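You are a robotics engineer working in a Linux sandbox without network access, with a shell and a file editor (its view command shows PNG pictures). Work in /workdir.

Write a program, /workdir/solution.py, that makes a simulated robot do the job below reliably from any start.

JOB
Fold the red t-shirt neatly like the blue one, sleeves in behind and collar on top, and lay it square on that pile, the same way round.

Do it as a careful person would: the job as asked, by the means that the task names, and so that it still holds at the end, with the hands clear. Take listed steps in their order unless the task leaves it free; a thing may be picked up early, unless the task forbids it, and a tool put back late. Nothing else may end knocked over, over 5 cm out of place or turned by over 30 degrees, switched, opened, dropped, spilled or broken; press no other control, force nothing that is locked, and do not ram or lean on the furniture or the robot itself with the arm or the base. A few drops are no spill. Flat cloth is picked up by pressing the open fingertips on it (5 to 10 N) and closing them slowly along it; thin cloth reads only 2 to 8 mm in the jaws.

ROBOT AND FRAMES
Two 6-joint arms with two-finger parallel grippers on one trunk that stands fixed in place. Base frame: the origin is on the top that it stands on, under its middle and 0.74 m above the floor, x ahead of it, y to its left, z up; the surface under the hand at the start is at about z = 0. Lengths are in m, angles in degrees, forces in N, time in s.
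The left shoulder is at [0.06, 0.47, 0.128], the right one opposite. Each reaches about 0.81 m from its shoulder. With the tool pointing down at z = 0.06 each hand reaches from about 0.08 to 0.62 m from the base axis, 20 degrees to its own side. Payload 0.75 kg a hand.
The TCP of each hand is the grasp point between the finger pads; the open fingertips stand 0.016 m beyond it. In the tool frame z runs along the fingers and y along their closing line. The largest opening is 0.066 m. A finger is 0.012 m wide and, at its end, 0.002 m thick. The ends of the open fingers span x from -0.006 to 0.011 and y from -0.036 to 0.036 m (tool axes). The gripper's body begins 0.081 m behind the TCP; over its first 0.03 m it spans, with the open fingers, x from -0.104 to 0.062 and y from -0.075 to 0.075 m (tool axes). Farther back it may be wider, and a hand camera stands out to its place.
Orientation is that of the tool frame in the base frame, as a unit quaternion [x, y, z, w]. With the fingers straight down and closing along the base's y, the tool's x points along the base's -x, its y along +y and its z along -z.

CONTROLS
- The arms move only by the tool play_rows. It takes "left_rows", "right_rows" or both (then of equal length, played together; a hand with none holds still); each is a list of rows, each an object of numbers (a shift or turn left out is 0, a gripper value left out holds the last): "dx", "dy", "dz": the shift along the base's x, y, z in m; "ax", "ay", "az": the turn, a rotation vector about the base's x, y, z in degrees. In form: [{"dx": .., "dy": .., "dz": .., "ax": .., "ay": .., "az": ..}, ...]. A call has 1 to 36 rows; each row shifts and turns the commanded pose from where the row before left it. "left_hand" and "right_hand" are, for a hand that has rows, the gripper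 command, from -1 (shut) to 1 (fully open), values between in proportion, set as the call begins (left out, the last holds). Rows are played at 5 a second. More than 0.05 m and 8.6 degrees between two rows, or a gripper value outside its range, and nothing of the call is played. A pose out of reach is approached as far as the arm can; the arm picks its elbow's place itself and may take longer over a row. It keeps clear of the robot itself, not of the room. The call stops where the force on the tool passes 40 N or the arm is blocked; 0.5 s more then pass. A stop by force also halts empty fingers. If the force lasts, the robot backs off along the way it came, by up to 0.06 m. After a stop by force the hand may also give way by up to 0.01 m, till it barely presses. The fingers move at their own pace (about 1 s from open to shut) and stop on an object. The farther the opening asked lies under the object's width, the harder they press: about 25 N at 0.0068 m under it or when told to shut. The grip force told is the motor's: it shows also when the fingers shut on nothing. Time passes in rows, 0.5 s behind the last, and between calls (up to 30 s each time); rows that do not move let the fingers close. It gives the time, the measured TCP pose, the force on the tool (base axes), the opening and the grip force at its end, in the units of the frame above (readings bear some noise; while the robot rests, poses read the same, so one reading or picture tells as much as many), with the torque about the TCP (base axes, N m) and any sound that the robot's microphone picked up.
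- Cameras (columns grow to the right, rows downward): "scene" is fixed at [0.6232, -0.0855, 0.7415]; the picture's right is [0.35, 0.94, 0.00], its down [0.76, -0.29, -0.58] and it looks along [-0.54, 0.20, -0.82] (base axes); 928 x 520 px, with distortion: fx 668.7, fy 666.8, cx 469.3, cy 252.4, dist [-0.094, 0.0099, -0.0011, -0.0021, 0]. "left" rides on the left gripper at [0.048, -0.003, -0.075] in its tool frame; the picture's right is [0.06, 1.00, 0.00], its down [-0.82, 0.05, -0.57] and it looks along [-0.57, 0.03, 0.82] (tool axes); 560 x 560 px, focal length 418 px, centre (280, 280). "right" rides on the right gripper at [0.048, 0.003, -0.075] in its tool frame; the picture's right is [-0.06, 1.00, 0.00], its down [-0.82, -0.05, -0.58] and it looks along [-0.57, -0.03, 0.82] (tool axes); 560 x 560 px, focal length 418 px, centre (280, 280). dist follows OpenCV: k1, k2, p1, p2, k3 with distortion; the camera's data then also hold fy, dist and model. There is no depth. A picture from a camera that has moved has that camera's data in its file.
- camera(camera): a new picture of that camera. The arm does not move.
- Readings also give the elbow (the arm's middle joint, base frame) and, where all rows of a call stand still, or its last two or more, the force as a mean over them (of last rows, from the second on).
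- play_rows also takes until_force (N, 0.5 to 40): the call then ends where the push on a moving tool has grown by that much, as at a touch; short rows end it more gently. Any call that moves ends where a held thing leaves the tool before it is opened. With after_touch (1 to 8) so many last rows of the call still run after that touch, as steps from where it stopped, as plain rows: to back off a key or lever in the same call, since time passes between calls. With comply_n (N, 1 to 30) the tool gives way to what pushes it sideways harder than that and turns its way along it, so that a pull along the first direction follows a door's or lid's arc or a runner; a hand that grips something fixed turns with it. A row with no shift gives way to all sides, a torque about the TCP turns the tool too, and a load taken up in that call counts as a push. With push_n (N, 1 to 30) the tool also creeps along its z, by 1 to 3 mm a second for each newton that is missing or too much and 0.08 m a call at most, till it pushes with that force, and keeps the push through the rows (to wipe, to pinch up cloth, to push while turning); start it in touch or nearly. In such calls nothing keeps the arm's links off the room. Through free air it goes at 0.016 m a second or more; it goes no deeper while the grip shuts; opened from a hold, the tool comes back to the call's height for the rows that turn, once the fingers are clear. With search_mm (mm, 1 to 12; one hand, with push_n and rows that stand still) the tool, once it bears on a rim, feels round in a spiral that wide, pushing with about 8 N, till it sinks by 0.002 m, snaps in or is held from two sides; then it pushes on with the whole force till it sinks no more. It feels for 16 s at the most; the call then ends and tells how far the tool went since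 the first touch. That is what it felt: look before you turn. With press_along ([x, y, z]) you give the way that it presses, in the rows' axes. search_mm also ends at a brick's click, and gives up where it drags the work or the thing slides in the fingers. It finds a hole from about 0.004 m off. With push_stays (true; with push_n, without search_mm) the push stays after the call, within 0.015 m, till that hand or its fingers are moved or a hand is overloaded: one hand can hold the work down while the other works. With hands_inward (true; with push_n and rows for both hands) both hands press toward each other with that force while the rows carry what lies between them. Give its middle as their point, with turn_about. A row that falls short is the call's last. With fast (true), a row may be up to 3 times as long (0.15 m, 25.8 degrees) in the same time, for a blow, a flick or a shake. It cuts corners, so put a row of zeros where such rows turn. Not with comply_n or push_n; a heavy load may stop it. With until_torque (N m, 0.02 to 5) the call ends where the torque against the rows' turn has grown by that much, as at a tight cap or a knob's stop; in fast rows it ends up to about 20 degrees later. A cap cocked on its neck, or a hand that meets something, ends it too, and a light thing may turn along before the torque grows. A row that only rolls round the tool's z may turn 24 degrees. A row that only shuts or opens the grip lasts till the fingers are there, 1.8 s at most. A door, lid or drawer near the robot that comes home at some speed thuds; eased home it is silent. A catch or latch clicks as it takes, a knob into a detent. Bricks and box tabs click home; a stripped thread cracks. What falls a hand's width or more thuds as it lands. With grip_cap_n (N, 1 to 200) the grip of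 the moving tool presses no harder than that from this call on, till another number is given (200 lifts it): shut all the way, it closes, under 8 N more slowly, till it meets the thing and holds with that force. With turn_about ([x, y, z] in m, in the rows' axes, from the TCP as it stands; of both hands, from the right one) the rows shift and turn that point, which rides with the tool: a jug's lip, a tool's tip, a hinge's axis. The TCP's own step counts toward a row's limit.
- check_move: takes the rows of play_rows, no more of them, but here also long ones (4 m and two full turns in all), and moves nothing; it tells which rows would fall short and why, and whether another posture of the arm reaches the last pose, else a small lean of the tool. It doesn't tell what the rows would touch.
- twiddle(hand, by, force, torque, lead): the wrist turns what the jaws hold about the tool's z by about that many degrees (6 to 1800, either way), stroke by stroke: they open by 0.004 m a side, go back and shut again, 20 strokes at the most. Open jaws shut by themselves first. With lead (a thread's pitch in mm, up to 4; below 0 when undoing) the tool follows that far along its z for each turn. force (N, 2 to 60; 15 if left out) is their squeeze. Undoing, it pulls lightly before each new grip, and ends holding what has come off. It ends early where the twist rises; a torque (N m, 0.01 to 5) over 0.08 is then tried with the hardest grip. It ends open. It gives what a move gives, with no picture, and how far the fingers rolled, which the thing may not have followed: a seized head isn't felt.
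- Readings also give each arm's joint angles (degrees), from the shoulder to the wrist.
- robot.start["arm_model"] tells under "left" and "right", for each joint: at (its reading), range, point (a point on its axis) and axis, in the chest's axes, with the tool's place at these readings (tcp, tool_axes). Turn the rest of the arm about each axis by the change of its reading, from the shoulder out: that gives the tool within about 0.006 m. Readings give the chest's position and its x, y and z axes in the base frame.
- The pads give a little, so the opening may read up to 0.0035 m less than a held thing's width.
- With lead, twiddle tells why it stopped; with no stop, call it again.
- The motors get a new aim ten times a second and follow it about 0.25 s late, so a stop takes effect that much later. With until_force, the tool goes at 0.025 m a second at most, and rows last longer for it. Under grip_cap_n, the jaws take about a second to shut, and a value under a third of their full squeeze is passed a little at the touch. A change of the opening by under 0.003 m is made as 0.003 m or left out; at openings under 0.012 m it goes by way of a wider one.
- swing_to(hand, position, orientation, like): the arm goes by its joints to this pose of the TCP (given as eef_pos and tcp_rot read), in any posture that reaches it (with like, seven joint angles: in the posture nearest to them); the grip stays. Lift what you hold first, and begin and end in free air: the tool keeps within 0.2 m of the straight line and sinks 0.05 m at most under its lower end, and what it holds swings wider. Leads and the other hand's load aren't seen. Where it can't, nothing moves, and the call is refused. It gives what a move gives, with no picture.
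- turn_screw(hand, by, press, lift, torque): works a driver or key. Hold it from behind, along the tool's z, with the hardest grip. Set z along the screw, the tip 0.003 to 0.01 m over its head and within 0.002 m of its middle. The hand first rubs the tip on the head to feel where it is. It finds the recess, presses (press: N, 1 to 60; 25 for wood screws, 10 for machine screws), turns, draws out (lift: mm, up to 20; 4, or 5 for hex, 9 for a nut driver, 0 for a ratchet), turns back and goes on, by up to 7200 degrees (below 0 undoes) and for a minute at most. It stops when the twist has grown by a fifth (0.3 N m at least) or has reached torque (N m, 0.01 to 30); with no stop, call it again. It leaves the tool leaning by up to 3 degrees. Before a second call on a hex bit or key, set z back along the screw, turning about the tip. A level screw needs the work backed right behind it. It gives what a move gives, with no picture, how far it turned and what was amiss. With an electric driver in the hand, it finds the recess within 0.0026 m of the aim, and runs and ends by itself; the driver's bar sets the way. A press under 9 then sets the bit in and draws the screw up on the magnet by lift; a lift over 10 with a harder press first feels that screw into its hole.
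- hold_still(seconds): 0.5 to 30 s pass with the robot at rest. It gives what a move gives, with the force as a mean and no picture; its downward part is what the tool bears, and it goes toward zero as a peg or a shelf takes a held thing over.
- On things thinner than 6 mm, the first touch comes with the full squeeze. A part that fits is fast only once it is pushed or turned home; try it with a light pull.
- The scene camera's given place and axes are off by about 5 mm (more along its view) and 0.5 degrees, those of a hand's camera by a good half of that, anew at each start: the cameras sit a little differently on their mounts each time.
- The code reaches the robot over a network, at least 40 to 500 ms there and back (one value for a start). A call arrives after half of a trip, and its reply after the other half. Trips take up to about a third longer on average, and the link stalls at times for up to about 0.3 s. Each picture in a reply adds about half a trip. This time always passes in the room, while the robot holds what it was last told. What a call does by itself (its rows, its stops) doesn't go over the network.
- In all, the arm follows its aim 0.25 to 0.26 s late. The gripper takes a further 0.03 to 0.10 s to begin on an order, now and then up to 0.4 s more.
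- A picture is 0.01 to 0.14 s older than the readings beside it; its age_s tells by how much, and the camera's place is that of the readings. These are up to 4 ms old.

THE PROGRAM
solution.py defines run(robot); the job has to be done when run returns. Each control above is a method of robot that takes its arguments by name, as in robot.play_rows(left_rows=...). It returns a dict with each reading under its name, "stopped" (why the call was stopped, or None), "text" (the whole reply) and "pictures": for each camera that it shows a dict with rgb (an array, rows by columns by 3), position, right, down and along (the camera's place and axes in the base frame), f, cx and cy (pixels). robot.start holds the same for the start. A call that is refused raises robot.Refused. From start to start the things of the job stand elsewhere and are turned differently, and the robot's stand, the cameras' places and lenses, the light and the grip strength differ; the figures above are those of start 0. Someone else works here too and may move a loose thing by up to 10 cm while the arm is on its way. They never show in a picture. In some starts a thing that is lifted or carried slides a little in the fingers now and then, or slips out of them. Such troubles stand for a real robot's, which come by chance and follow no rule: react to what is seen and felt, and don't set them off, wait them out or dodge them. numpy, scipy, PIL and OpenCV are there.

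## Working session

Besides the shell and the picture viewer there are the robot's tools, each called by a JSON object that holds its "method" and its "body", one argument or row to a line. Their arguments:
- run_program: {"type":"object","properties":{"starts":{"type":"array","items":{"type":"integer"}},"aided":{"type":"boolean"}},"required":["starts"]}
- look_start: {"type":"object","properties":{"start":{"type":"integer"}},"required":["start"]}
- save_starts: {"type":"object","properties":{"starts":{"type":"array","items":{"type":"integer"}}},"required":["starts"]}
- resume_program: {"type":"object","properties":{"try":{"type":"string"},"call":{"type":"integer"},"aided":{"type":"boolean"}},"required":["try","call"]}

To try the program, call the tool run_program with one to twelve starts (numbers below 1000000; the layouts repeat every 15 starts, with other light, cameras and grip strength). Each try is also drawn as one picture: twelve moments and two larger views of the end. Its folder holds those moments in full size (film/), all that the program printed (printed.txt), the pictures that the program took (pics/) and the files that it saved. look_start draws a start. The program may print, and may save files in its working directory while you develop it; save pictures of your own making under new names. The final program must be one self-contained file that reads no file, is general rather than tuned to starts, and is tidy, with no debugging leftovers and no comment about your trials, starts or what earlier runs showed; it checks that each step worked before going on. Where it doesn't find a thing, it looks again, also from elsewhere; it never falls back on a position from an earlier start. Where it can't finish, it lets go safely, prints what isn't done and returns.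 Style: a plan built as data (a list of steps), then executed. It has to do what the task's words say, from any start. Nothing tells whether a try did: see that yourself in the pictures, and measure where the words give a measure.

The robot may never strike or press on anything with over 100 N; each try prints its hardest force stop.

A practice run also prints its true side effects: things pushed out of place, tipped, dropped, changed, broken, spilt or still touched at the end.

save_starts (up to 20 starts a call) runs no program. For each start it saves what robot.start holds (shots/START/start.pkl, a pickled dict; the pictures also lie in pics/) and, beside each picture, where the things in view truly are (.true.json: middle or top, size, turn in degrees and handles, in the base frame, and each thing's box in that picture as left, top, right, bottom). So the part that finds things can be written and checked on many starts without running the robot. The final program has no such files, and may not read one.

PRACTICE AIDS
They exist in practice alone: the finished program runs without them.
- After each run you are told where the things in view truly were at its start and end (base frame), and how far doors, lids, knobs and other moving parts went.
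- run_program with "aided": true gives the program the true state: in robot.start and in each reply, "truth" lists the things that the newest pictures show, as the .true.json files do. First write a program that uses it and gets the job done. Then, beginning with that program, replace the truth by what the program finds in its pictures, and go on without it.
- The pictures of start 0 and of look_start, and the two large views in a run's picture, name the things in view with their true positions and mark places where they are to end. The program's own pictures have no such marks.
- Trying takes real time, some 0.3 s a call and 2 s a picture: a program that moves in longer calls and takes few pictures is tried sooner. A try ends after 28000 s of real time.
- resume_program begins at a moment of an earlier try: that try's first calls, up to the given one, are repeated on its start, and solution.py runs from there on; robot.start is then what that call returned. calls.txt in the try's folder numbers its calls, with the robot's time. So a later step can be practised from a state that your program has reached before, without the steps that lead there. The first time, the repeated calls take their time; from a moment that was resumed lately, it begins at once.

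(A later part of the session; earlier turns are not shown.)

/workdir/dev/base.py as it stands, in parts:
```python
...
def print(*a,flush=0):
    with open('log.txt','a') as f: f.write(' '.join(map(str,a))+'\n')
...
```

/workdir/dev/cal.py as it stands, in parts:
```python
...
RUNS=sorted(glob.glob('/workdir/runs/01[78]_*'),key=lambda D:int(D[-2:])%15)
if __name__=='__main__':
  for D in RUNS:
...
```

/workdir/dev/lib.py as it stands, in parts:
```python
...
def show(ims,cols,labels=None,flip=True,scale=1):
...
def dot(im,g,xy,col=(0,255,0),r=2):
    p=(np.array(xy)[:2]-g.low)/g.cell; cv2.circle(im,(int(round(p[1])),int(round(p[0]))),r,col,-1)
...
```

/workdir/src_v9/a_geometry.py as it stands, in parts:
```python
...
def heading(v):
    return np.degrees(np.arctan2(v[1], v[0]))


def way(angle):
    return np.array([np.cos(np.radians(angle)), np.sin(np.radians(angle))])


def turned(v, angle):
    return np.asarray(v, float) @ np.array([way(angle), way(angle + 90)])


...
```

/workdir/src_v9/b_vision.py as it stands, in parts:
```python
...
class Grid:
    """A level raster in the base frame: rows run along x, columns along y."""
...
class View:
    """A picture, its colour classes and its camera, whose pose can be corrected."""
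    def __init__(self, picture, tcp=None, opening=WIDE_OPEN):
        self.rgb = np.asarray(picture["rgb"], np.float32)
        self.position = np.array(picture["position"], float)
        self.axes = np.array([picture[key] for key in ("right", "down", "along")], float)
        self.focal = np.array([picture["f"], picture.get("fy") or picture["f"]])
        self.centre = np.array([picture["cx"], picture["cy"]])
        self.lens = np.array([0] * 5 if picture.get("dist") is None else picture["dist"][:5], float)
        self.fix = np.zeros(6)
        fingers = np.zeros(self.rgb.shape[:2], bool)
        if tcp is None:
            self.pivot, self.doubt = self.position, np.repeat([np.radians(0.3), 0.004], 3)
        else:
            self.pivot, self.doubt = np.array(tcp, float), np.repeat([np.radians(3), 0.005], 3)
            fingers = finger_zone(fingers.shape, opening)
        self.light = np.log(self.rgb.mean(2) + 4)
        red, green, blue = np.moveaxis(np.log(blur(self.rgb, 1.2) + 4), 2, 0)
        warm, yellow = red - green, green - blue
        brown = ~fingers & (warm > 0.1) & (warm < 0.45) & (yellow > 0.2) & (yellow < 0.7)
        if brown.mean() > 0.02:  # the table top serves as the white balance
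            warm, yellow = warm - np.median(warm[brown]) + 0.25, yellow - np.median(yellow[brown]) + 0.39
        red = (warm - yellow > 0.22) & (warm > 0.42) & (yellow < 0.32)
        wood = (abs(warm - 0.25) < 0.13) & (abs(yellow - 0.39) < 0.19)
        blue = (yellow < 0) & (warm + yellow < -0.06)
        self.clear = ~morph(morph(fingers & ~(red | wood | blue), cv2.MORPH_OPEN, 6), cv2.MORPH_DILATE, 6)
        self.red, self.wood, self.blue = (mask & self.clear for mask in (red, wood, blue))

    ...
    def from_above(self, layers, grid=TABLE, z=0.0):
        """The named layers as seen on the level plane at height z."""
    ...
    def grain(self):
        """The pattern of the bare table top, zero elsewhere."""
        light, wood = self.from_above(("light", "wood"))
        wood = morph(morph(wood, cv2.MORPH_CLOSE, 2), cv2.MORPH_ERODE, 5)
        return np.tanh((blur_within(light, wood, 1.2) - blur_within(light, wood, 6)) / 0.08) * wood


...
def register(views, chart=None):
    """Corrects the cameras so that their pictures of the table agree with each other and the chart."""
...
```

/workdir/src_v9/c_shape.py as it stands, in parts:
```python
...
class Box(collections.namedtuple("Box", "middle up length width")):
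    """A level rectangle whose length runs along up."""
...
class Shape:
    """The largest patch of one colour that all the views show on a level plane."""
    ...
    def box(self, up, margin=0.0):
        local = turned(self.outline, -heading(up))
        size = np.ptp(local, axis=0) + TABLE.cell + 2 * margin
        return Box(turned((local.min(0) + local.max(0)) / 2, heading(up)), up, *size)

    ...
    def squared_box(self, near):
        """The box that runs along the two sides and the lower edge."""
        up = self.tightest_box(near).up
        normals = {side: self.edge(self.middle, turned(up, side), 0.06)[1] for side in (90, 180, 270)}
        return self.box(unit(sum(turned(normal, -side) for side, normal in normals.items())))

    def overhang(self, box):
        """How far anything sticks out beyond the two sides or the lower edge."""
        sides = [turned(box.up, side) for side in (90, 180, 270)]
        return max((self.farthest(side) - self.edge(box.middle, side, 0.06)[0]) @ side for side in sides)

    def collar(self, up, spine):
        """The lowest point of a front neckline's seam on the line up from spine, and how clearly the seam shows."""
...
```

{"method": "run_program", "body": {
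  "starts": [72,73,74,76,78,79,80,81,82,83,84,86]
}}

```text
start 72: the program ran to its end; ended at 421 s after 237 calls; force stops 0; side effects: none; picture: runs/024_start72/film.png
truly, at the start (base frame, m): red merino t-shirt middle [0.321, 0.032, 0.023], its own corners (two of the hem, then the upper outer ends) [[0.232, 0.015, 0.002], [0.3, -0.046, 0.015], [0.374, -0.058, 0.011], [0.29, 0.135, 0.001]], the middle of its top edge [0.427, -0.006, 0.015], 24% lying open; yellow heddle shaft middle [0.353, 0.408, 0.047], turned -90.0 degrees; white raddle middle [0.388, 0.408, 0.047], turned -90.0 degrees; folded blue t-shirt middle [0.385, -0.384, 0.03], turned -89.0 degrees; blue heddle shaft middle [0.423, 0.408, 0.047], turned -90.0 degrees; folded yellow t-shirt middle [0.391, -0.379, 0.01], turned -91.0 degrees; purple warp beam middle [0.289, 0.408, 0.016], turned -90.0 degrees; red heddle shaft middle [0.458, 0.408, 0.047], turned -90.0 degrees; bare cloth beam middle [0.225, 0.408, 0.016], turned -90.0 degrees; green heddle shaft middle [0.493, 0.408, 0.047], turned -90.0 degrees; black reed middle [0.528, 0.408, 0.047], turned -90.0 degrees
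truly, at the end (base frame, m): red merino t-shirt middle [0.39, -0.384, 0.052], its own corners (two of the hem, then the upper outer ends) [[0.469, -0.376, 0.049], [0.456, -0.418, 0.05], [0.436, -0.396, 0.046], [0.419, -0.428, 0.059]], the middle of its top edge [0.49, -0.382, 0.044], 27% lying open; folded blue t-shirt middle [0.388, -0.382, 0.03], turned -92.0 degrees; folded yellow t-shirt middle [0.386, -0.379, 0.01], turned -92.0 degrees; yellow heddle shaft middle [0.353, 0.408, 0.047], turned -90.0 degrees; white raddle middle [0.388, 0.408, 0.047], turned -90.0 degrees; blue heddle shaft middle [0.423, 0.408, 0.047], turned -90.0 degrees; red heddle shaft middle [0.458, 0.408, 0.047], turned -90.0 degrees; purple warp beam middle [0.289, 0.408, 0.016], turned -90.0 degrees; green heddle shaft middle [0.493, 0.408, 0.047], turned -90.0 degrees; bare cloth beam middle [0.225, 0.408, 0.016], turned -90.0 degrees; black reed middle [0.528, 0.408, 0.047], turned -90.0 degrees; purple spool middle [0.24, -0.565, 0.011], turned -90.0 degrees
truly, parts that move: mailer left lid wing turns from 90 (shut) to 0 (open) degrees: 0 at the start, 0 to 0 on the way, 0 at the end; mailer left back ear turns from 90 (shut) to 0 (open) degrees: 0 at the start, 0 to 0 on the way, 0 at the end; mailer lid flap turns from 90 (shut) to 0 (open) degrees: 0 at the start, 0 to 0 on the way, 0 at the end; mailer left side turns from 90 (shut) to 0 (open) degrees: 0 at the start, 0 to 0 on the way, 0 at the end; mailer lid turns from 90 (shut) to 0 (open) degrees: -0 at the start, -0 to -0 on the way, -0 at the end; mailer left front ear turns from 90 (shut) to 0 (open) degrees: -0 at the start, -0 to -0 on the way, -0 at the end

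start 73: the program ran to its end; ended at 420 s after 237 calls; force stops 0; side effects: none; picture: runs/024_start73/film.png
truly, at the start (base frame, m): red merino t-shirt middle [0.369, -0.148, 0.023], its own corners (two of the hem, then the upper outer ends) [[0.28, -0.131, 0.002], [0.321, -0.213, 0.015], [0.385, -0.251, 0.011], [0.378, -0.041, 0.001]], the middle of its top edge [0.454, -0.222, 0.015], 24% lying open; folded blue t-shirt middle [0.385, -0.484, 0.03], turned -89.0 degrees; folded yellow t-shirt middle [0.391, -0.479, 0.01], turned -91.0 degrees; yellow heddle shaft middle [0.353, 0.308, 0.047], turned -90.0 degrees; purple warp beam middle [0.289, 0.308, 0.016], turned -90.0 degrees; white raddle middle [0.388, 0.308, 0.047], turned -90.0 degrees; bare cloth beam middle [0.225, 0.308, 0.016], turned -90.0 degrees; blue heddle shaft middle [0.423, 0.308, 0.047], turned -90.0 degrees; red heddle shaft middle [0.458, 0.308, 0.047], turned -90.0 degrees; green heddle shaft middle [0.493, 0.308, 0.047], turned -90.0 degrees; black reed middle [0.528, 0.308, 0.047], turned -90.0 degrees
truly, at the end (base frame, m): red merino t-shirt middle [0.389, -0.48, 0.052], its own corners (two of the hem, then the upper outer ends) [[0.471, -0.462, 0.046], [0.477, -0.484, 0.051], [0.378, -0.495, 0.048], [0.432, -0.516, 0.06]], the middle of its top edge [0.476, -0.484, 0.059], 28% lying open; yellow heddle shaft middle [0.353, 0.308, 0.047], turned -90.0 degrees; white raddle middle [0.388, 0.308, 0.047], turned -90.0 degrees; blue heddle shaft middle [0.423, 0.308, 0.047], turned -90.0 degrees; red heddle shaft middle [0.458, 0.308, 0.047], turned -90.0 degrees; purple warp beam middle [0.289, 0.308, 0.016], turned -90.0 degrees; green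 heddle shaft middle [0.493, 0.308, 0.047], turned -90.0 degrees; bare cloth beam middle [0.225, 0.308, 0.016], turned -90.0 degrees; folded blue t-shirt middle [0.387, -0.48, 0.03], turned -91.0 degrees; black reed middle [0.528, 0.308, 0.047], turned -90.0 degrees; folded yellow t-shirt middle [0.386, -0.478, 0.01], turned -91.0 degrees
truly, parts that move: mailer left lid wing turns from 90 (shut) to 0 (open) degrees: 0 at the start, 0 to 0 on the way, 0 at the end; mailer left back ear turns from 90 (shut) to 0 (open) degrees: 0 at the start, 0 to 0 on the way, 0 at the end; mailer lid flap turns from 90 (shut) to 0 (open) degrees: 0 at the start, 0 to 0 on the way, 0 at the end; mailer left side turns from 90 (shut) to 0 (open) degrees: 0 at the start, 0 to 0 on the way, 0 at the end; mailer lid turns from 90 (shut) to 0 (open) degrees: -0 at the start, -0 to -0 on the way, -0 at the end

start 74: the program ran to its end; ended at 473 s after 265 calls; force stops 0; side effects: none; picture: runs/024_start74/film.png
truly, at the start (base frame, m): red merino t-shirt middle [0.296, -0.079, 0.023], its own corners (two of the hem, then the upper outer ends) [[0.207, -0.061, 0.002], [0.247, -0.143, 0.015], [0.311, -0.182, 0.011], [0.305, 0.028, 0.001]], the middle of its top edge [0.381, -0.153, 0.015], 24% lying open; folded blue t-shirt middle [0.385, -0.484, 0.03], turned -89.0 degrees; folded yellow t-shirt middle [0.391, -0.479, 0.01], turned -91.0 degrees; yellow heddle shaft middle [0.353, 0.308, 0.047], turned -90.0 degrees; purple warp beam middle [0.289, 0.308, 0.016], turned -90.0 degrees; white raddle middle [0.388, 0.308, 0.047], turned -90.0 degrees; bare cloth beam middle [0.225, 0.308, 0.016], turned -90.0 degrees; blue heddle shaft middle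 [0.423, 0.308, 0.047], turned -90.0 degrees; red heddle shaft middle [0.458, 0.308, 0.047], turned -90.0 degrees; green heddle shaft middle [0.493, 0.308, 0.047], turned -90.0 degrees; black reed middle [0.528, 0.308, 0.047], turned -90.0 degrees
truly, at the end (base frame, m): red merino t-shirt middle [0.389, -0.475, 0.054], its own corners (two of the hem, then the upper outer ends) [[0.461, -0.445, 0.048], [0.461, -0.486, 0.061], [0.341, -0.496, 0.055], [0.464, -0.475, 0.052]], the middle of its top edge [0.494, -0.489, 0.049], 27% lying open; yellow heddle shaft middle [0.353, 0.308, 0.047], turned -90.0 degrees; white raddle middle [0.388, 0.308, 0.047], turned -90.0 degrees; blue heddle shaft middle [0.423, 0.308, 0.047], turned -90.0 degrees; red heddle shaft middle [0.458, 0.308, 0.047], turned -90.0 degrees; purple warp beam middle [0.289, 0.308, 0.016], turned -90.0 degrees; green heddle shaft middle [0.493, 0.308, 0.047], turned -90.0 degrees; bare cloth beam middle [0.225, 0.308, 0.016], turned -90.0 degrees; folded blue t-shirt middle [0.398, -0.477, 0.03], turned -88.0 degrees; black reed middle [0.528, 0.308, 0.047], turned -90.0 degrees; folded yellow t-shirt middle [0.396, -0.474, 0.01], turned -89.0 degrees
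truly, parts that move: mailer left lid wing turns from 90 (shut) to 0 (open) degrees: 0 at the start, 0 to 0 on the way, 0 at the end; mailer left back ear turns from 90 (shut) to 0 (open) degrees: 0 at the start, 0 to 0 on the way, 0 at the end; mailer left side turns from 90 (shut) to 0 (open) degrees: 0 at the start, 0 to 0 on the way, 0 at the end; mailer lid flap turns from 90 (shut) to 0 (open) degrees: 0 at the start, 0 to 0 on the way, 0 at the end; mailer lid turns from 90 (shut) to 0 (open) degrees: -0 at the start, -0 to -0 on the way, -0 at the end

start 76: the program ran to its end; ended at 410 s after 217 calls; force stops 0; side effects: none; picture: runs/024_start76/film.png
truly, at the start (base frame, m): red merino t-shirt middle [0.355, -0.129, 0.023], its own corners (two of the hem, then the upper outer ends) [[0.269, -0.161, 0.002], [0.347, -0.209, 0.015], [0.422, -0.209, 0.011], [0.306, -0.033, 0.001]], the middle of its top edge [0.466, -0.148, 0.015], 24% lying open; red heddle shaft middle [0.408, 0.258, 0.047], turned -90.0 degrees; blue heddle shaft middle [0.373, 0.258, 0.047], turned -90.0 degrees; green heddle shaft middle [0.443, 0.258, 0.047], turned -90.0 degrees; white raddle middle [0.338, 0.258, 0.047], turned -90.0 degrees; black reed middle [0.478, 0.258, 0.047], turned -90.0 degrees; yellow heddle shaft middle [0.303, 0.258, 0.047], turned -90.0 degrees; purple warp beam middle [0.239, 0.258, 0.016], turned -90.0 degrees; bare cloth beam middle [0.175, 0.258, 0.016], turned -90.0 degrees; folded blue t-shirt middle [0.335, -0.534, 0.03], turned -89.0 degrees; folded yellow t-shirt middle [0.341, -0.529, 0.01], turned -91.0 degrees
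truly, at the end (base frame, m): red merino t-shirt middle [0.346, -0.535, 0.053], its own corners (two of the hem, then the upper outer ends) [[0.423, -0.507, 0.047], [0.419, -0.551, 0.05], [0.374, -0.557, 0.049], [0.378, -0.568, 0.062]], the middle of its top edge [0.443, -0.554, 0.045], 28% lying open; white raddle middle [0.338, 0.258, 0.047], turned -90.0 degrees; yellow heddle shaft middle [0.303, 0.258, 0.047], turned -90.0 degrees; blue heddle shaft middle [0.373, 0.258, 0.047], turned -90.0 degrees; red heddle shaft middle [0.408, 0.258, 0.047], turned -90.0 degrees; green heddle shaft middle [0.443, 0.258, 0.047], turned -90.0 degrees; black reed middle [0.478, 0.258, 0.047], turned -90.0 degrees; purple warp beam middle [0.239, 0.258, 0.016], turned -90.0 degrees; bare cloth beam middle [0.175, 0.258, 0.016], turned -90.0 degrees; folded blue t-shirt middle [0.349, -0.529, 0.03], turned -89.0 degrees; folded yellow t-shirt middle [0.348, -0.528, 0.01], turned -89.0 degrees
truly, parts that move: mailer left lid wing turns from 90 (shut) to 0 (open) degrees: 0 at the start, 0 to 0 on the way, 0 at the end; mailer left back ear turns from 90 (shut) to 0 (open) degrees: 0 at the start, 0 to 0 on the way, 0 at the end; mailer left side turns from 90 (shut) to 0 (open) degrees: 0 at the start, 0 to 0 on the way, 0 at the end; mailer lid flap turns from 90 (shut) to 0 (open) degrees: 0 at the start, 0 to 0 on the way, 0 at the end; mailer lid turns from 90 (shut) to 0 (open) degrees: -0 at the start, -0 to -0 on the way, -0 at the end

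start 78: the program ran to its end; ended at 437 s after 230 calls; force stops 0; side effects: none; picture: runs/024_start78/film.png
truly, at the start (base frame, m): red merino t-shirt middle [0.357, -0.228, 0.023], its own corners (two of the hem, then the upper outer ends) [[0.269, -0.251, 0.002], [0.341, -0.307, 0.015], [0.415, -0.315, 0.011], [0.319, -0.128, 0.001]], the middle of its top edge [0.465, -0.259, 0.015], 24% lying open; folded blue t-shirt middle [0.385, -0.584, 0.03], turned -89.0 degrees; folded yellow t-shirt middle [0.391, -0.578, 0.01], turned -91.0 degrees; white raddle middle [0.387, 0.208, 0.047], turned -90.0 degrees; blue heddle shaft middle [0.422, 0.208, 0.047], turned -90.0 degrees; yellow heddle shaft middle [0.352, 0.208, 0.047], turned -90.0 degrees; red heddle shaft middle [0.457, 0.208, 0.047], turned -90.0 degrees; green heddle shaft middle [0.492, 0.208, 0.047], turned -90.0 degrees; black reed middle [0.527, 0.208, 0.047], turned -90.0 degrees; purple warp beam middle [0.289, 0.208, 0.016], turned -90.0 degrees; bare cloth beam middle [0.225, 0.208, 0.016], turned -90.0 degrees
truly, at the end (base frame, m): red merino t-shirt middle [0.388, -0.581, 0.053], its own corners (two of the hem, then the upper outer ends) [[0.466, -0.551, 0.047], [0.467, -0.588, 0.055], [0.407, -0.588, 0.049], [0.427, -0.616, 0.062]], the middle of its top edge [0.482, -0.595, 0.052], 27% lying open; yellow heddle shaft middle [0.352, 0.208, 0.047], turned -90.0 degrees; white raddle middle [0.387, 0.208, 0.047], turned -90.0 degrees; blue heddle shaft middle [0.422, 0.208, 0.047], turned -90.0 degrees; red heddle shaft middle [0.457, 0.208, 0.047], turned -90.0 degrees; purple warp beam middle [0.289, 0.208, 0.016], turned -90.0 degrees; green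 heddle shaft middle [0.492, 0.208, 0.047], turned -90.0 degrees; bare cloth beam middle [0.225, 0.208, 0.016], turned -90.0 degrees; black reed middle [0.527, 0.208, 0.047], turned -90.0 degrees; folded blue t-shirt middle [0.39, -0.583, 0.03], turned -90.0 degrees; folded yellow t-shirt middle [0.389, -0.58, 0.01], turned -90.0 degrees
truly, parts that move: mailer left lid wing turns from 90 (shut) to 0 (open) degrees: 0 at the start, 0 to 0 on the way, 0 at the end; mailer left back ear turns from 90 (shut) to 0 (open) degrees: 0 at the start, 0 to 0 on the way, 0 at the end; mailer left side turns from 90 (shut) to 0 (open) degrees: 0 at the start, 0 to 0 on the way, 0 at the end; mailer lid flap turns from 90 (shut) to 0 (open) degrees: 0 at the start, 0 to 0 on the way, 0 at the end; mailer lid turns from 90 (shut) to 0 (open) degrees: -0 at the start, -0 to -0 on the way, -0 at the end

start 79: the program ran to its end; ended at 442 s after 244 calls; force stops 0; side effects: none; picture: runs/024_start79/film.png
truly, at the start (base frame, m): red merino t-shirt middle [0.413, -0.039, 0.023], its own corners (two of the hem, then the upper outer ends) [[0.322, -0.027, 0.002], [0.368, -0.106, 0.015], [0.435, -0.141, 0.011], [0.414, 0.069, 0.001]], the middle of its top edge [0.502, -0.107, 0.015], 24% lying open; folded blue t-shirt middle [0.385, -0.434, 0.03], turned -89.0 degrees; folded yellow t-shirt middle [0.391, -0.429, 0.01], turned -91.0 degrees; yellow heddle shaft middle [0.353, 0.358, 0.047], turned -90.0 degrees; white raddle middle [0.388, 0.358, 0.047], turned -90.0 degrees; blue heddle shaft middle [0.423, 0.358, 0.047], turned -90.0 degrees; red heddle shaft middle [0.458, 0.358, 0.047], turned -90.0 degrees; purple warp beam middle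 [0.289, 0.358, 0.016], turned -90.0 degrees; green heddle shaft middle [0.493, 0.358, 0.047], turned -90.0 degrees; bare cloth beam middle [0.225, 0.358, 0.016], turned -90.0 degrees; black reed middle [0.528, 0.358, 0.047], turned -90.0 degrees
truly, at the end (base frame, m): red merino t-shirt middle [0.378, -0.434, 0.052], its own corners (two of the hem, then the upper outer ends) [[0.456, -0.408, 0.047], [0.452, -0.457, 0.05], [0.402, -0.421, 0.045], [0.418, -0.469, 0.056]], the middle of its top edge [0.476, -0.435, 0.046], 28% lying open; yellow heddle shaft middle [0.353, 0.358, 0.047], turned -90.0 degrees; white raddle middle [0.388, 0.358, 0.047], turned -90.0 degrees; blue heddle shaft middle [0.423, 0.358, 0.047], turned -90.0 degrees; folded blue t-shirt middle [0.385, -0.436, 0.03], turned -90.0 degrees; red heddle shaft middle [0.458, 0.358, 0.047], turned -90.0 degrees; purple warp beam middle [0.289, 0.358, 0.016], turned -90.0 degrees; folded yellow t-shirt middle [0.383, -0.433, 0.01], turned -90.0 degrees; green heddle shaft middle [0.493, 0.358, 0.047], turned -90.0 degrees; bare cloth beam middle [0.225, 0.358, 0.016], turned -90.0 degrees; black reed middle [0.528, 0.358, 0.047], turned -90.0 degrees
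truly, parts that move: mailer left lid wing turns from 90 (shut) to 0 (open) degrees: 0 at the start, 0 to 0 on the way, 0 at the end; mailer left back ear turns from 90 (shut) to 0 (open) degrees: 0 at the start, 0 to 0 on the way, 0 at the end; mailer lid flap turns from 90 (shut) to 0 (open) degrees: 0 at the start, 0 to 0 on the way, 0 at the end; mailer left side turns from 90 (shut) to 0 (open) degrees: 0 at the start, 0 to 0 on the way, 0 at the end; mailer lid turns from 90 (shut) to 0 (open) degrees: -0 at the start, -0 to -0 on the way, -0 at the end

start 80: the program ran to its end; ended at 420 s after 226 calls; force stops 0; side effects: none; picture: runs/024_start80/film.png
truly, at the start (base frame, m): red merino t-shirt middle [0.342, -0.239, 0.023], its own corners (two of the hem, then the upper outer ends) [[0.253, -0.26, 0.002], [0.324, -0.318, 0.015], [0.398, -0.327, 0.011], [0.306, -0.138, 0.001]], the middle of its top edge [0.45, -0.272, 0.015], 24% lying open; yellow heddle shaft middle [0.352, 0.208, 0.047], turned -90.0 degrees; purple warp beam middle [0.289, 0.208, 0.016], turned -90.0 degrees; white raddle middle [0.387, 0.208, 0.047], turned -90.0 degrees; bare cloth beam middle [0.225, 0.208, 0.016], turned -90.0 degrees; blue heddle shaft middle [0.422, 0.208, 0.047], turned -90.0 degrees; red heddle shaft middle [0.457, 0.208, 0.047], turned -90.0 degrees; folded blue t-shirt middle [0.385, -0.584, 0.03], turned -89.0 degrees; green heddle shaft middle [0.492, 0.208, 0.047], turned -90.0 degrees; folded yellow t-shirt middle [0.391, -0.578, 0.01], turned -91.0 degrees; black reed middle [0.527, 0.208, 0.047], turned -90.0 degrees
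truly, at the end (base frame, m): red merino t-shirt middle [0.382, -0.582, 0.053], its own corners (two of the hem, then the upper outer ends) [[0.454, -0.542, 0.047], [0.457, -0.611, 0.051], [0.412, -0.568, 0.045], [0.42, -0.624, 0.059]], the middle of its top edge [0.483, -0.604, 0.042], 30% lying open; yellow heddle shaft middle [0.352, 0.208, 0.047], turned -90.0 degrees; white raddle middle [0.387, 0.208, 0.047], turned -90.0 degrees; blue heddle shaft middle [0.422, 0.208, 0.047], turned -90.0 degrees; red heddle shaft middle [0.457, 0.208, 0.047], turned -90.0 degrees; purple warp beam middle [0.289, 0.208, 0.016], turned -90.0 degrees; green heddle shaft middle [0.492, 0.208, 0.047], turned -90.0 degrees; bare cloth beam middle [0.225, 0.208, 0.016], turned -90.0 degrees; black reed middle [0.527, 0.208, 0.047], turned -90.0 degrees; folded blue t-shirt middle [0.386, -0.582, 0.03], turned -93.0 degrees; folded yellow t-shirt middle [0.384, -0.577, 0.01], turned -92.0 degrees
truly, parts that move: mailer left lid wing turns from 90 (shut) to 0 (open) degrees: 0 at the start, 0 to 0 on the way, 0 at the end; mailer left back ear turns from 90 (shut) to 0 (open) degrees: 0 at the start, 0 to 0 on the way, 0 at the end; mailer left side turns from 90 (shut) to 0 (open) degrees: 0 at the start, 0 to 0 on the way, 0 at the end; mailer lid flap turns from 90 (shut) to 0 (open) degrees: 0 at the start, 0 to 0 on the way, 0 at the end; mailer lid turns from 90 (shut) to 0 (open) degrees: -0 at the start, -0 to -0 on the way, -0 at the end

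start 81: the program ran to its end; ended at 367 s after 205 calls; force stops 0; side effects: none; picture: runs/024_start81/film.png
truly, at the start (base frame, m): red merino t-shirt middle [0.381, 0.16, 0.023], its own corners (two of the hem, then the upper outer ends) [[0.296, 0.126, 0.002], [0.375, 0.079, 0.015], [0.45, 0.082, 0.011], [0.33, 0.254, 0.001]], the middle of its top edge [0.492, 0.144, 0.015], 24% lying open; folded blue t-shirt middle [0.385, -0.284, 0.03], turned -89.0 degrees; folded yellow t-shirt middle [0.391, -0.278, 0.01], turned -91.0 degrees; yellow heddle shaft middle [0.352, 0.508, 0.047], turned -90.0 degrees; white raddle middle [0.387, 0.508, 0.047], turned -90.0 degrees; purple warp beam middle [0.289, 0.508, 0.016], turned -90.0 degrees; blue heddle shaft middle [0.422, 0.508, 0.047], turned -90.0 degrees; green heddle shaft middle [0.492, 0.508, 0.047], turned -90.0 degrees
truly, at the end (base frame, m): red merino t-shirt middle [0.384, -0.284, 0.053], its own corners (two of the hem, then the upper outer ends) [[0.462, -0.257, 0.05], [0.462, -0.326, 0.05], [0.414, -0.238, 0.062], [0.406, -0.246, 0.05]], the middle of its top edge [0.482, -0.286, 0.044], 28% lying open; folded blue t-shirt middle [0.387, -0.287, 0.03], turned -92.0 degrees; folded yellow t-shirt middle [0.386, -0.283, 0.01], turned -91.0 degrees; purple spool middle [0.24, -0.465, 0.011], turned -90.0 degrees; blue spool middle [0.24, -0.54, 0.011], turned -90.0 degrees
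truly, parts that move: mailer left lid wing turns from 90 (shut) to 0 (open) degrees: 0 at the start, 0 to 0 on the way, 0 at the end; mailer left back ear turns from 90 (shut) to 0 (open) degrees: 0 at the start, 0 to 0 on the way, 0 at the end; mailer lid flap turns from 90 (shut) to 0 (open) degrees: 0 at the start, 0 to 0 on the way, 0 at the end; mailer lid turns from 90 (shut) to 0 (open) degrees: -0 at the start, -0 to -0 on the way, -0 at the end; mailer left side turns from 90 (shut) to 0 (open) degrees: 0 at the start, 0 to 0 on the way, 0 at the end; mailer left front ear turns from 90 (shut) to 0 (open) degrees: -0 at the start, -0 to -0 on the way, -0 at the end; mailer back wall turns from 90 (shut) to 0 (open) degrees: -0 at the start, -0 to -0 on the way, -0 at the end; mailer front wall turns from 90 (shut) to 0 (open) degrees: -0 at the start, -0 to -0 on the way, -0 at the end

start 82: the program ran to its end; ended at 366 s after 222 calls; force stops 0; side effects: none; picture: runs/024_start82/film.png
truly, at the start (base frame, m): red merino t-shirt middle [0.387, -0.257, 0.023], its own corners (two of the hem, then the upper outer ends) [[0.296, -0.259, 0.002], [0.354, -0.33, 0.015], [0.425, -0.354, 0.011], [0.373, -0.151, 0.001]], the middle of its top edge [0.486, -0.311, 0.015], 24% lying open; white raddle middle [0.388, 0.208, 0.047], turned -90.0 degrees; blue heddle shaft middle [0.423, 0.208, 0.047], turned -90.0 degrees; yellow heddle shaft middle [0.353, 0.208, 0.047], turned -90.0 degrees; red heddle shaft middle [0.458, 0.208, 0.047], turned -90.0 degrees; green heddle shaft middle [0.493, 0.208, 0.047], turned -90.0 degrees; black reed middle [0.528, 0.208, 0.047], turned -90.0 degrees; purple warp beam middle [0.289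, 0.208, 0.016], turned -90.0 degrees; bare cloth beam middle [0.225, 0.208, 0.016], turned -90.0 degrees; folded blue t-shirt middle [0.385, -0.584, 0.03], turned -89.0 degrees
truly, at the end (base frame, m): red merino t-shirt middle [0.388, -0.579, 0.052], its own corners (two of the hem, then the upper outer ends) [[0.469, -0.547, 0.047], [0.462, -0.586, 0.053], [0.43, -0.551, 0.05], [0.425, -0.623, 0.06]], the middle of its top edge [0.483, -0.581, 0.042], 28% lying open; yellow heddle shaft middle [0.353, 0.208, 0.047], turned -90.0 degrees; white raddle middle [0.388, 0.208, 0.047], turned -90.0 degrees; blue heddle shaft middle [0.423, 0.208, 0.047], turned -90.0 degrees; red heddle shaft middle [0.458, 0.208, 0.047], turned -90.0 degrees; purple warp beam middle [0.289, 0.208, 0.016], turned -90.0 degrees; green heddle shaft middle [0.493, 0.208, 0.047], turned -90.0 degrees; bare cloth beam middle [0.225, 0.208, 0.016], turned -90.0 degrees; black reed middle [0.528, 0.208, 0.047], turned -90.0 degrees; folded blue t-shirt middle [0.386, -0.585, 0.03], turned -92.0 degrees; folded yellow t-shirt middle [0.384, -0.579, 0.01], turned -91.0 degrees
truly, parts that move: mailer left lid wing turns from 90 (shut) to 0 (open) degrees: 0 at the start, 0 to 0 on the way, 0 at the end; mailer left back ear turns from 90 (shut) to 0 (open) degrees: 0 at the start, 0 to 0 on the way, 0 at the end; mailer left side turns from 90 (shut) to 0 (open) degrees: 0 at the start, 0 to 0 on the way, 0 at the end; mailer lid flap turns from 90 (shut) to 0 (open) degrees: 0 at the start, 0 to 0 on the way, 0 at the end; mailer lid turns from 90 (shut) to 0 (open) degrees: -0 at the start, -0 to -0 on the way, -0 at the end

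start 83: the program ran to its end; ended at 399 s after 221 calls; force stops 0; side effects: none; picture: runs/024_start83/film.png
truly, at the start (base frame, m): red merino t-shirt middle [0.427, -0.202, 0.023], its own corners (two of the hem, then the upper outer ends) [[0.337, -0.213, 0.002], [0.401, -0.278, 0.015], [0.474, -0.295, 0.011], [0.402, -0.097, 0.001]], the middle of its top edge [0.531, -0.245, 0.015], 24% lying open; white raddle middle [0.387, 0.258, 0.047], turned -90.0 degrees; blue heddle shaft middle [0.422, 0.258, 0.047], turned -90.0 degrees; yellow heddle shaft middle [0.352, 0.258, 0.047], turned -90.0 degrees; red heddle shaft middle [0.457, 0.258, 0.047], turned -90.0 degrees; folded blue t-shirt middle [0.385, -0.534, 0.03], turned -89.0 degrees; green heddle shaft middle [0.492, 0.258, 0.047], turned -90.0 degrees; folded yellow t-shirt middle [0.391, -0.528, 0.01], turned -91.0 degrees; black reed middle [0.527, 0.258, 0.047], turned -90.0 degrees; purple warp beam middle [0.289, 0.258, 0.016], turned -90.0 degrees; bare cloth beam middle [0.225, 0.258, 0.016], turned -90.0 degrees
truly, at the end (base frame, m): red merino t-shirt middle [0.382, -0.529, 0.053], its own corners (two of the hem, then the upper outer ends) [[0.452, -0.514, 0.047], [0.443, -0.558, 0.055], [0.419, -0.501, 0.051], [0.433, -0.567, 0.063]], the middle of its top edge [0.476, -0.544, 0.043], 27% lying open; yellow heddle shaft middle [0.352, 0.258, 0.047], turned -90.0 degrees; white raddle middle [0.387, 0.258, 0.047], turned -90.0 degrees; blue heddle shaft middle [0.422, 0.258, 0.047], turned -90.0 degrees; red heddle shaft middle [0.457, 0.258, 0.047], turned -90.0 degrees; purple warp beam middle [0.289, 0.258, 0.016], turned -90.0 degrees; green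 heddle shaft middle [0.492, 0.258, 0.047], turned -90.0 degrees; bare cloth beam middle [0.225, 0.258, 0.016], turned -90.0 degrees; black reed middle [0.527, 0.258, 0.047], turned -90.0 degrees; folded blue t-shirt middle [0.382, -0.53, 0.03], turned -94.0 degrees; folded yellow t-shirt middle [0.381, -0.527, 0.01], turned -93.0 degrees
truly, parts that move: mailer left lid wing turns from 90 (shut) to 0 (open) degrees: 0 at the start, 0 to 0 on the way, 0 at the end; mailer left back ear turns from 90 (shut) to 0 (open) degrees: 0 at the start, 0 to 0 on the way, 0 at the end; mailer lid flap turns from 90 (shut) to 0 (open) degrees: 0 at the start, 0 to 0 on the way, 0 at the end; mailer left side turns from 90 (shut) to 0 (open) degrees: 0 at the start, 0 to 0 on the way, 0 at the end; mailer lid turns from 90 (shut) to 0 (open) degrees: -0 at the start, -0 to -0 on the way, -0 at the end

start 84: the program ran to its end; ended at 390 s after 212 calls; force stops 0; side effects: none; picture: runs/024_start84/film.png
truly, at the start (base frame, m): red merino t-shirt middle [0.337, -0.166, 0.023], its own corners (two of the hem, then the upper outer ends) [[0.26, -0.213, 0.002], [0.345, -0.246, 0.015], [0.418, -0.232, 0.011], [0.272, -0.081, 0.001]], the middle of its top edge [0.45, -0.163, 0.015], 24% lying open; red heddle shaft middle [0.407, 0.258, 0.047], turned -90.0 degrees; blue heddle shaft middle [0.372, 0.258, 0.047], turned -90.0 degrees; green heddle shaft middle [0.442, 0.258, 0.047], turned -90.0 degrees; white raddle middle [0.337, 0.258, 0.047], turned -90.0 degrees; black reed middle [0.477, 0.258, 0.047], turned -90.0 degrees; yellow heddle shaft middle [0.302, 0.258, 0.047], turned -90.0 degrees; purple warp beam middle [0.239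, 0.258, 0.016], turned -90.0 degrees; folded blue t-shirt middle [0.335, -0.534, 0.03], turned -89.0 degrees; bare cloth beam middle [0.175, 0.258, 0.016], turned -90.0 degrees; folded yellow t-shirt middle [0.341, -0.528, 0.01], turned -91.0 degrees
truly, at the end (base frame, m): red merino t-shirt middle [0.341, -0.535, 0.052], its own corners (two of the hem, then the upper outer ends) [[0.41, -0.502, 0.046], [0.415, -0.556, 0.05], [0.381, -0.514, 0.048], [0.393, -0.565, 0.06]], the middle of its top edge [0.438, -0.542, 0.043], 28% lying open; white raddle middle [0.337, 0.258, 0.047], turned -90.0 degrees; yellow heddle shaft middle [0.302, 0.258, 0.047], turned -90.0 degrees; blue heddle shaft middle [0.372, 0.258, 0.047], turned -90.0 degrees; red heddle shaft middle [0.407, 0.258, 0.047], turned -90.0 degrees; green heddle shaft middle [0.442, 0.258, 0.047], turned -90.0 degrees; black reed middle [0.477, 0.258, 0.047], turned -90.0 degrees; purple warp beam middle [0.239, 0.258, 0.016], turned -90.0 degrees; bare cloth beam middle [0.175, 0.258, 0.016], turned -90.0 degrees; folded blue t-shirt middle [0.341, -0.534, 0.03], turned -90.0 degrees; folded yellow t-shirt middle [0.342, -0.53, 0.01], turned -90.0 degrees
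truly, parts that move: mailer left lid wing turns from 90 (shut) to 0 (open) degrees: 0 at the start, 0 to 0 on the way, 0 at the end; mailer left back ear turns from 90 (shut) to 0 (open) degrees: 0 at the start, 0 to 0 on the way, 0 at the end; mailer left side turns from 90 (shut) to 0 (open) degrees: 0 at the start, 0 to 0 on the way, 0 at the end; mailer lid flap turns from 90 (shut) to 0 (open) degrees: 0 at the start, 0 to 0 on the way, 0 at the end; mailer lid turns from 90 (shut) to 0 (open) degrees: -0 at the start, -0 to -0 on the way, -0 at the end

start 86: the program ran to its end; ended at 437 s after 213 calls; force stops 0; side effects: none; picture: runs/024_start86/film.png
truly, at the start (base frame, m): red merino t-shirt middle [0.356, 0.22, 0.023], its own corners (two of the hem, then the upper outer ends) [[0.265, 0.213, 0.002], [0.326, 0.145, 0.015], [0.398, 0.125, 0.011], [0.336, 0.325, 0.001]], the middle of its top edge [0.457, 0.171, 0.015], 24% lying open; folded blue t-shirt middle [0.385, -0.184, 0.03], turned -89.0 degrees; folded yellow t-shirt middle [0.391, -0.178, 0.01], turned -91.0 degrees; yellow heddle shaft middle [0.352, 0.608, 0.047], turned -90.0 degrees; white raddle middle [0.387, 0.608, 0.047], turned -90.0 degrees; purple warp beam middle [0.289, 0.608, 0.016], turned -90.0 degrees; bare cloth beam middle [0.225, 0.608, 0.016], turned -90.0 degrees; blue heddle shaft middle [0.422, 0.608, 0.047], turned -90.0 degrees; red heddle shaft middle [0.457, 0.608, 0.047], turned -90.0 degrees; green heddle shaft middle [0.492, 0.608, 0.047], turned -90.0 degrees; black reed middle [0.527, 0.608, 0.047], turned -90.0 degrees
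truly, at the end (base frame, m): red merino t-shirt middle [0.383, -0.174, 0.052], its own corners (two of the hem, then the upper outer ends) [[0.45, -0.15, 0.051], [0.45, -0.229, 0.049], [0.419, -0.127, 0.058], [0.42, -0.154, 0.049]], the middle of its top edge [0.49, -0.181, 0.039], 31% lying open; folded blue t-shirt middle [0.386, -0.181, 0.03], turned -92.0 degrees; purple spool middle [0.24, -0.365, 0.011], turned -90.0 degrees; folded yellow t-shirt middle [0.384, -0.177, 0.01], turned -92.0 degrees; blue spool middle [0.24, -0.44, 0.011], turned -90.0 degrees; mailer left back ear middle [0.252, -0.526, 0.002], turned to 0.0 degrees (shut 90.0, open 0.0); mailer left lid wing middle [0.34, -0.536, 0.002], turned to 0.0 degrees (shut 90.0, open 0.0); mailer left side middle [0.164, -0.526, 0.002], turned to 0.0 degrees (shut 90.0, open 0.0)
truly, parts that move: mailer left lid wing turns from 90 (shut) to 0 (open) degrees: 0 at the start, 0 to 0 on the way, 0 at the end; mailer left back ear turns from 90 (shut) to 0 (open) degrees: 0 at the start, 0 to 0 on the way, 0 at the end; mailer lid flap turns from 90 (shut) to 0 (open) degrees: 0 at the start, 0 to 0 on the way, 0 at the end; mailer lid turns from 90 (shut) to 0 (open) degrees: -0 at the start, -0 to -0 on the way, -0 at the end; mailer left side turns from 90 (shut) to 0 (open) degrees: 0 at the start, 0 to 0 on the way, 0 at the end; mailer back wall turns from 90 (shut) to 0 (open) degrees: -0 at the start, -0 to -0 on the way, -0 at the end; mailer front wall turns from 90 (shut) to 0 (open) degrees: -0 at the start, -0 to -0 on the way, -0 at the end
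```

```bash
cd /workdir; cat runs/024_*/printed.txt; ls runs/024_start72 runs/024_start72/film; cat > dev/verify.py <<'EOF'
from lib import *
from PIL import Image
CAM={'left':([.048,-.003,-.075],[[.06,1,0],[-.82,.05,-.57],[-.57,.03,.82]]),'right':([.048,.003,-.075],[[-.06,1,0],[-.82,-.05,-.58],[-.57,-.03,.82]])}
def load(f):
    p=json.load(open(f)); p['rgb']=np.array(Image.open(f[:-4]+'png').convert('RGB')); c=f[:-5].split('_')[-1]
    if c=='scene': return View(p)
    R=Rotation.align_vectors([p[k] for k in('right','down','along')],CAM[c][1])[0]
    return View(p,np.array(p['position'])-R.apply(CAM[c][0]))
if __name__=='__main__':
  run=int(sys.argv[1]); TRUE=eval(sys.argv[2]); ims=[];lab=[]
  for s,(x,y,yaw) in TRUE.items():
    D=f'/workdir/runs/{run:03d}_start{s}'; fs=[f for f in sorted(glob.glob(D+'/pics/*.json')) if json.load(open(f))['position'][2]>.4 and '/000_' not in f]
    num=lambda f:int(f.split('/')[-1][:3])
    first=[load(f) for f in fs if num(f)<11]; register(first); G=np.array([v.grain() for v in first]); chart=(G.sum(0)/np.maximum(1,(G!=0).sum(0))).astype(np.float32)
    last=[load(f) for f in fs if num(f)>num(fs[-1])-5]; ties=register(last,chart)
    S=Shape(last,'red',.056); P=Box(np.array([x,y]),way(yaw+90),.199,.18); b=S.squared_box(P.up); q=S.box(P.up)
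    d=turned(q.middle-P.middle,-heading(P.up)); h=(np.array(q[2:])-P[2:])/2; c,cl=S.collar(b.up,b.middle)
    print(s,'size %3.0fx%3.0f'%(1000*b.length,1000*b.width),'edges(far,near,left,right)',np.round(1000*np.array([h[0]+d[0],h[0]-d[0],h[1]+d[1],h[1]-d[1]])).astype(int),'turn %.1f'%(heading(b.up)-heading(P.up)),'collar %3.0f (%.2f)'%(1000*(c-b.middle)@turned(b.up,90),cl),'out %.0f'%(1000*S.overhang(b)),'fill %.2f'%(S.area/b.length/b.width),ties,flush=True)
    g=Grid(P.middle-.14,P.middle+.14,.28/400); v=max(last,key=lambda v:v.from_above(('clear',),g,.056)[0].sum()); im=np.ascontiguousarray(v.from_above(('rgb',),g,.056)[0]*1.25)
    for a in (1,-1):
        for e in (1,-1): dot(im,g,P.middle+turned((a*.0995,e*.09),heading(P.up)),r=3)
    ims.append(im); lab.append(str(s))
  show(ims,4,lab)
EOF
cd dev; python3 verify.py 24 "{72:(.388,-.382,-92),73:(.387,-.48,-91),74:(.398,-.477,-88),76:(.349,-.529,-89),78:(.39,-.583,-90),79:(.385,-.436,-90),80:(.386,-.582,-93),81:(.387,-.287,-92),82:(.386,-.585,-92),83:(.382,-.53,-94),84:(.341,-.534,-90),86:(.386,-.181,-92)}"
```

```text
runs/024_start72:
calls.txt
film
film.png
pics
printed.txt
solution.py

runs/024_start72/film:
00_0s.png
01_23s.png
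02_42s.png
03_66s.png
04_97s.png
05_122s.png
06_149s.png
07_189s.png
08_234s.png
09_292s.png
10_343s.png
11_421s.png
72 size 200x174 edges(far,near,left,right) [ 9 -9 -5  1] turn -2.1 collar  14 (0.81) out 5 fill 0.88 [239, 245]
73 size 192x180 edges(far,near,left,right) [-1 -5  0  0] turn 0.9 collar  -7 (0.64) out 2 fill 0.92 [93, 82]
74 size 194x181 edges(far,near,left,right) [ 3 -6  4 -5] turn -2.9 collar  -9 (0.64) out 7 fill 0.86 [197, 98, 153]
76 size 199x184 edges(far,near,left,right) [ 7 -2 -5 13] turn -5.2 collar  -9 (0.77) out 5 fill 0.89 [188, 184]
78 size 191x184 edges(far,near,left,right) [-5 -4 10 -6] turn 0.5 collar -15 (0.74) out 5 fill 0.88 [185, 166]
79 size 197x187 edges(far,near,left,right) [-2 -1  1  5] turn -1.0 collar   5 (0.82) out 5 fill 0.89 [220, 223]
80 size 204x193 edges(far,near,left,right) [10 -5  8  4] turn 0.8 collar -19 (0.73) out 4 fill 0.88 [190, 175]
81 size 205x180 edges(far,near,left,right) [16 -8 -3  2] turn 1.5 collar   2 (0.63) out 3 fill 0.88 [98, 146]
82 size 200x183 edges(far,near,left,right) [ 9 -7  9 -6] turn 0.6 collar  -1 (0.78) out 4 fill 0.87 [191, 180]
83 size 203x174 edges(far,near,left,right) [13 -9  1 -6] turn 1.6 collar  -5 (0.78) out 3 fill 0.90 [203, 198]
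84 size 198x188 edges(far,near,left,right) [ 4 -5  5  3] turn 0.0 collar  -1 (0.77) out 6 fill 0.88 [172, 123, 155]
86 size 207x193 edges(far,near,left,right) [11 -2  7  3] turn 1.4 collar   1 (0.72) out 5 fill 0.88 [347, 237, 340]
```

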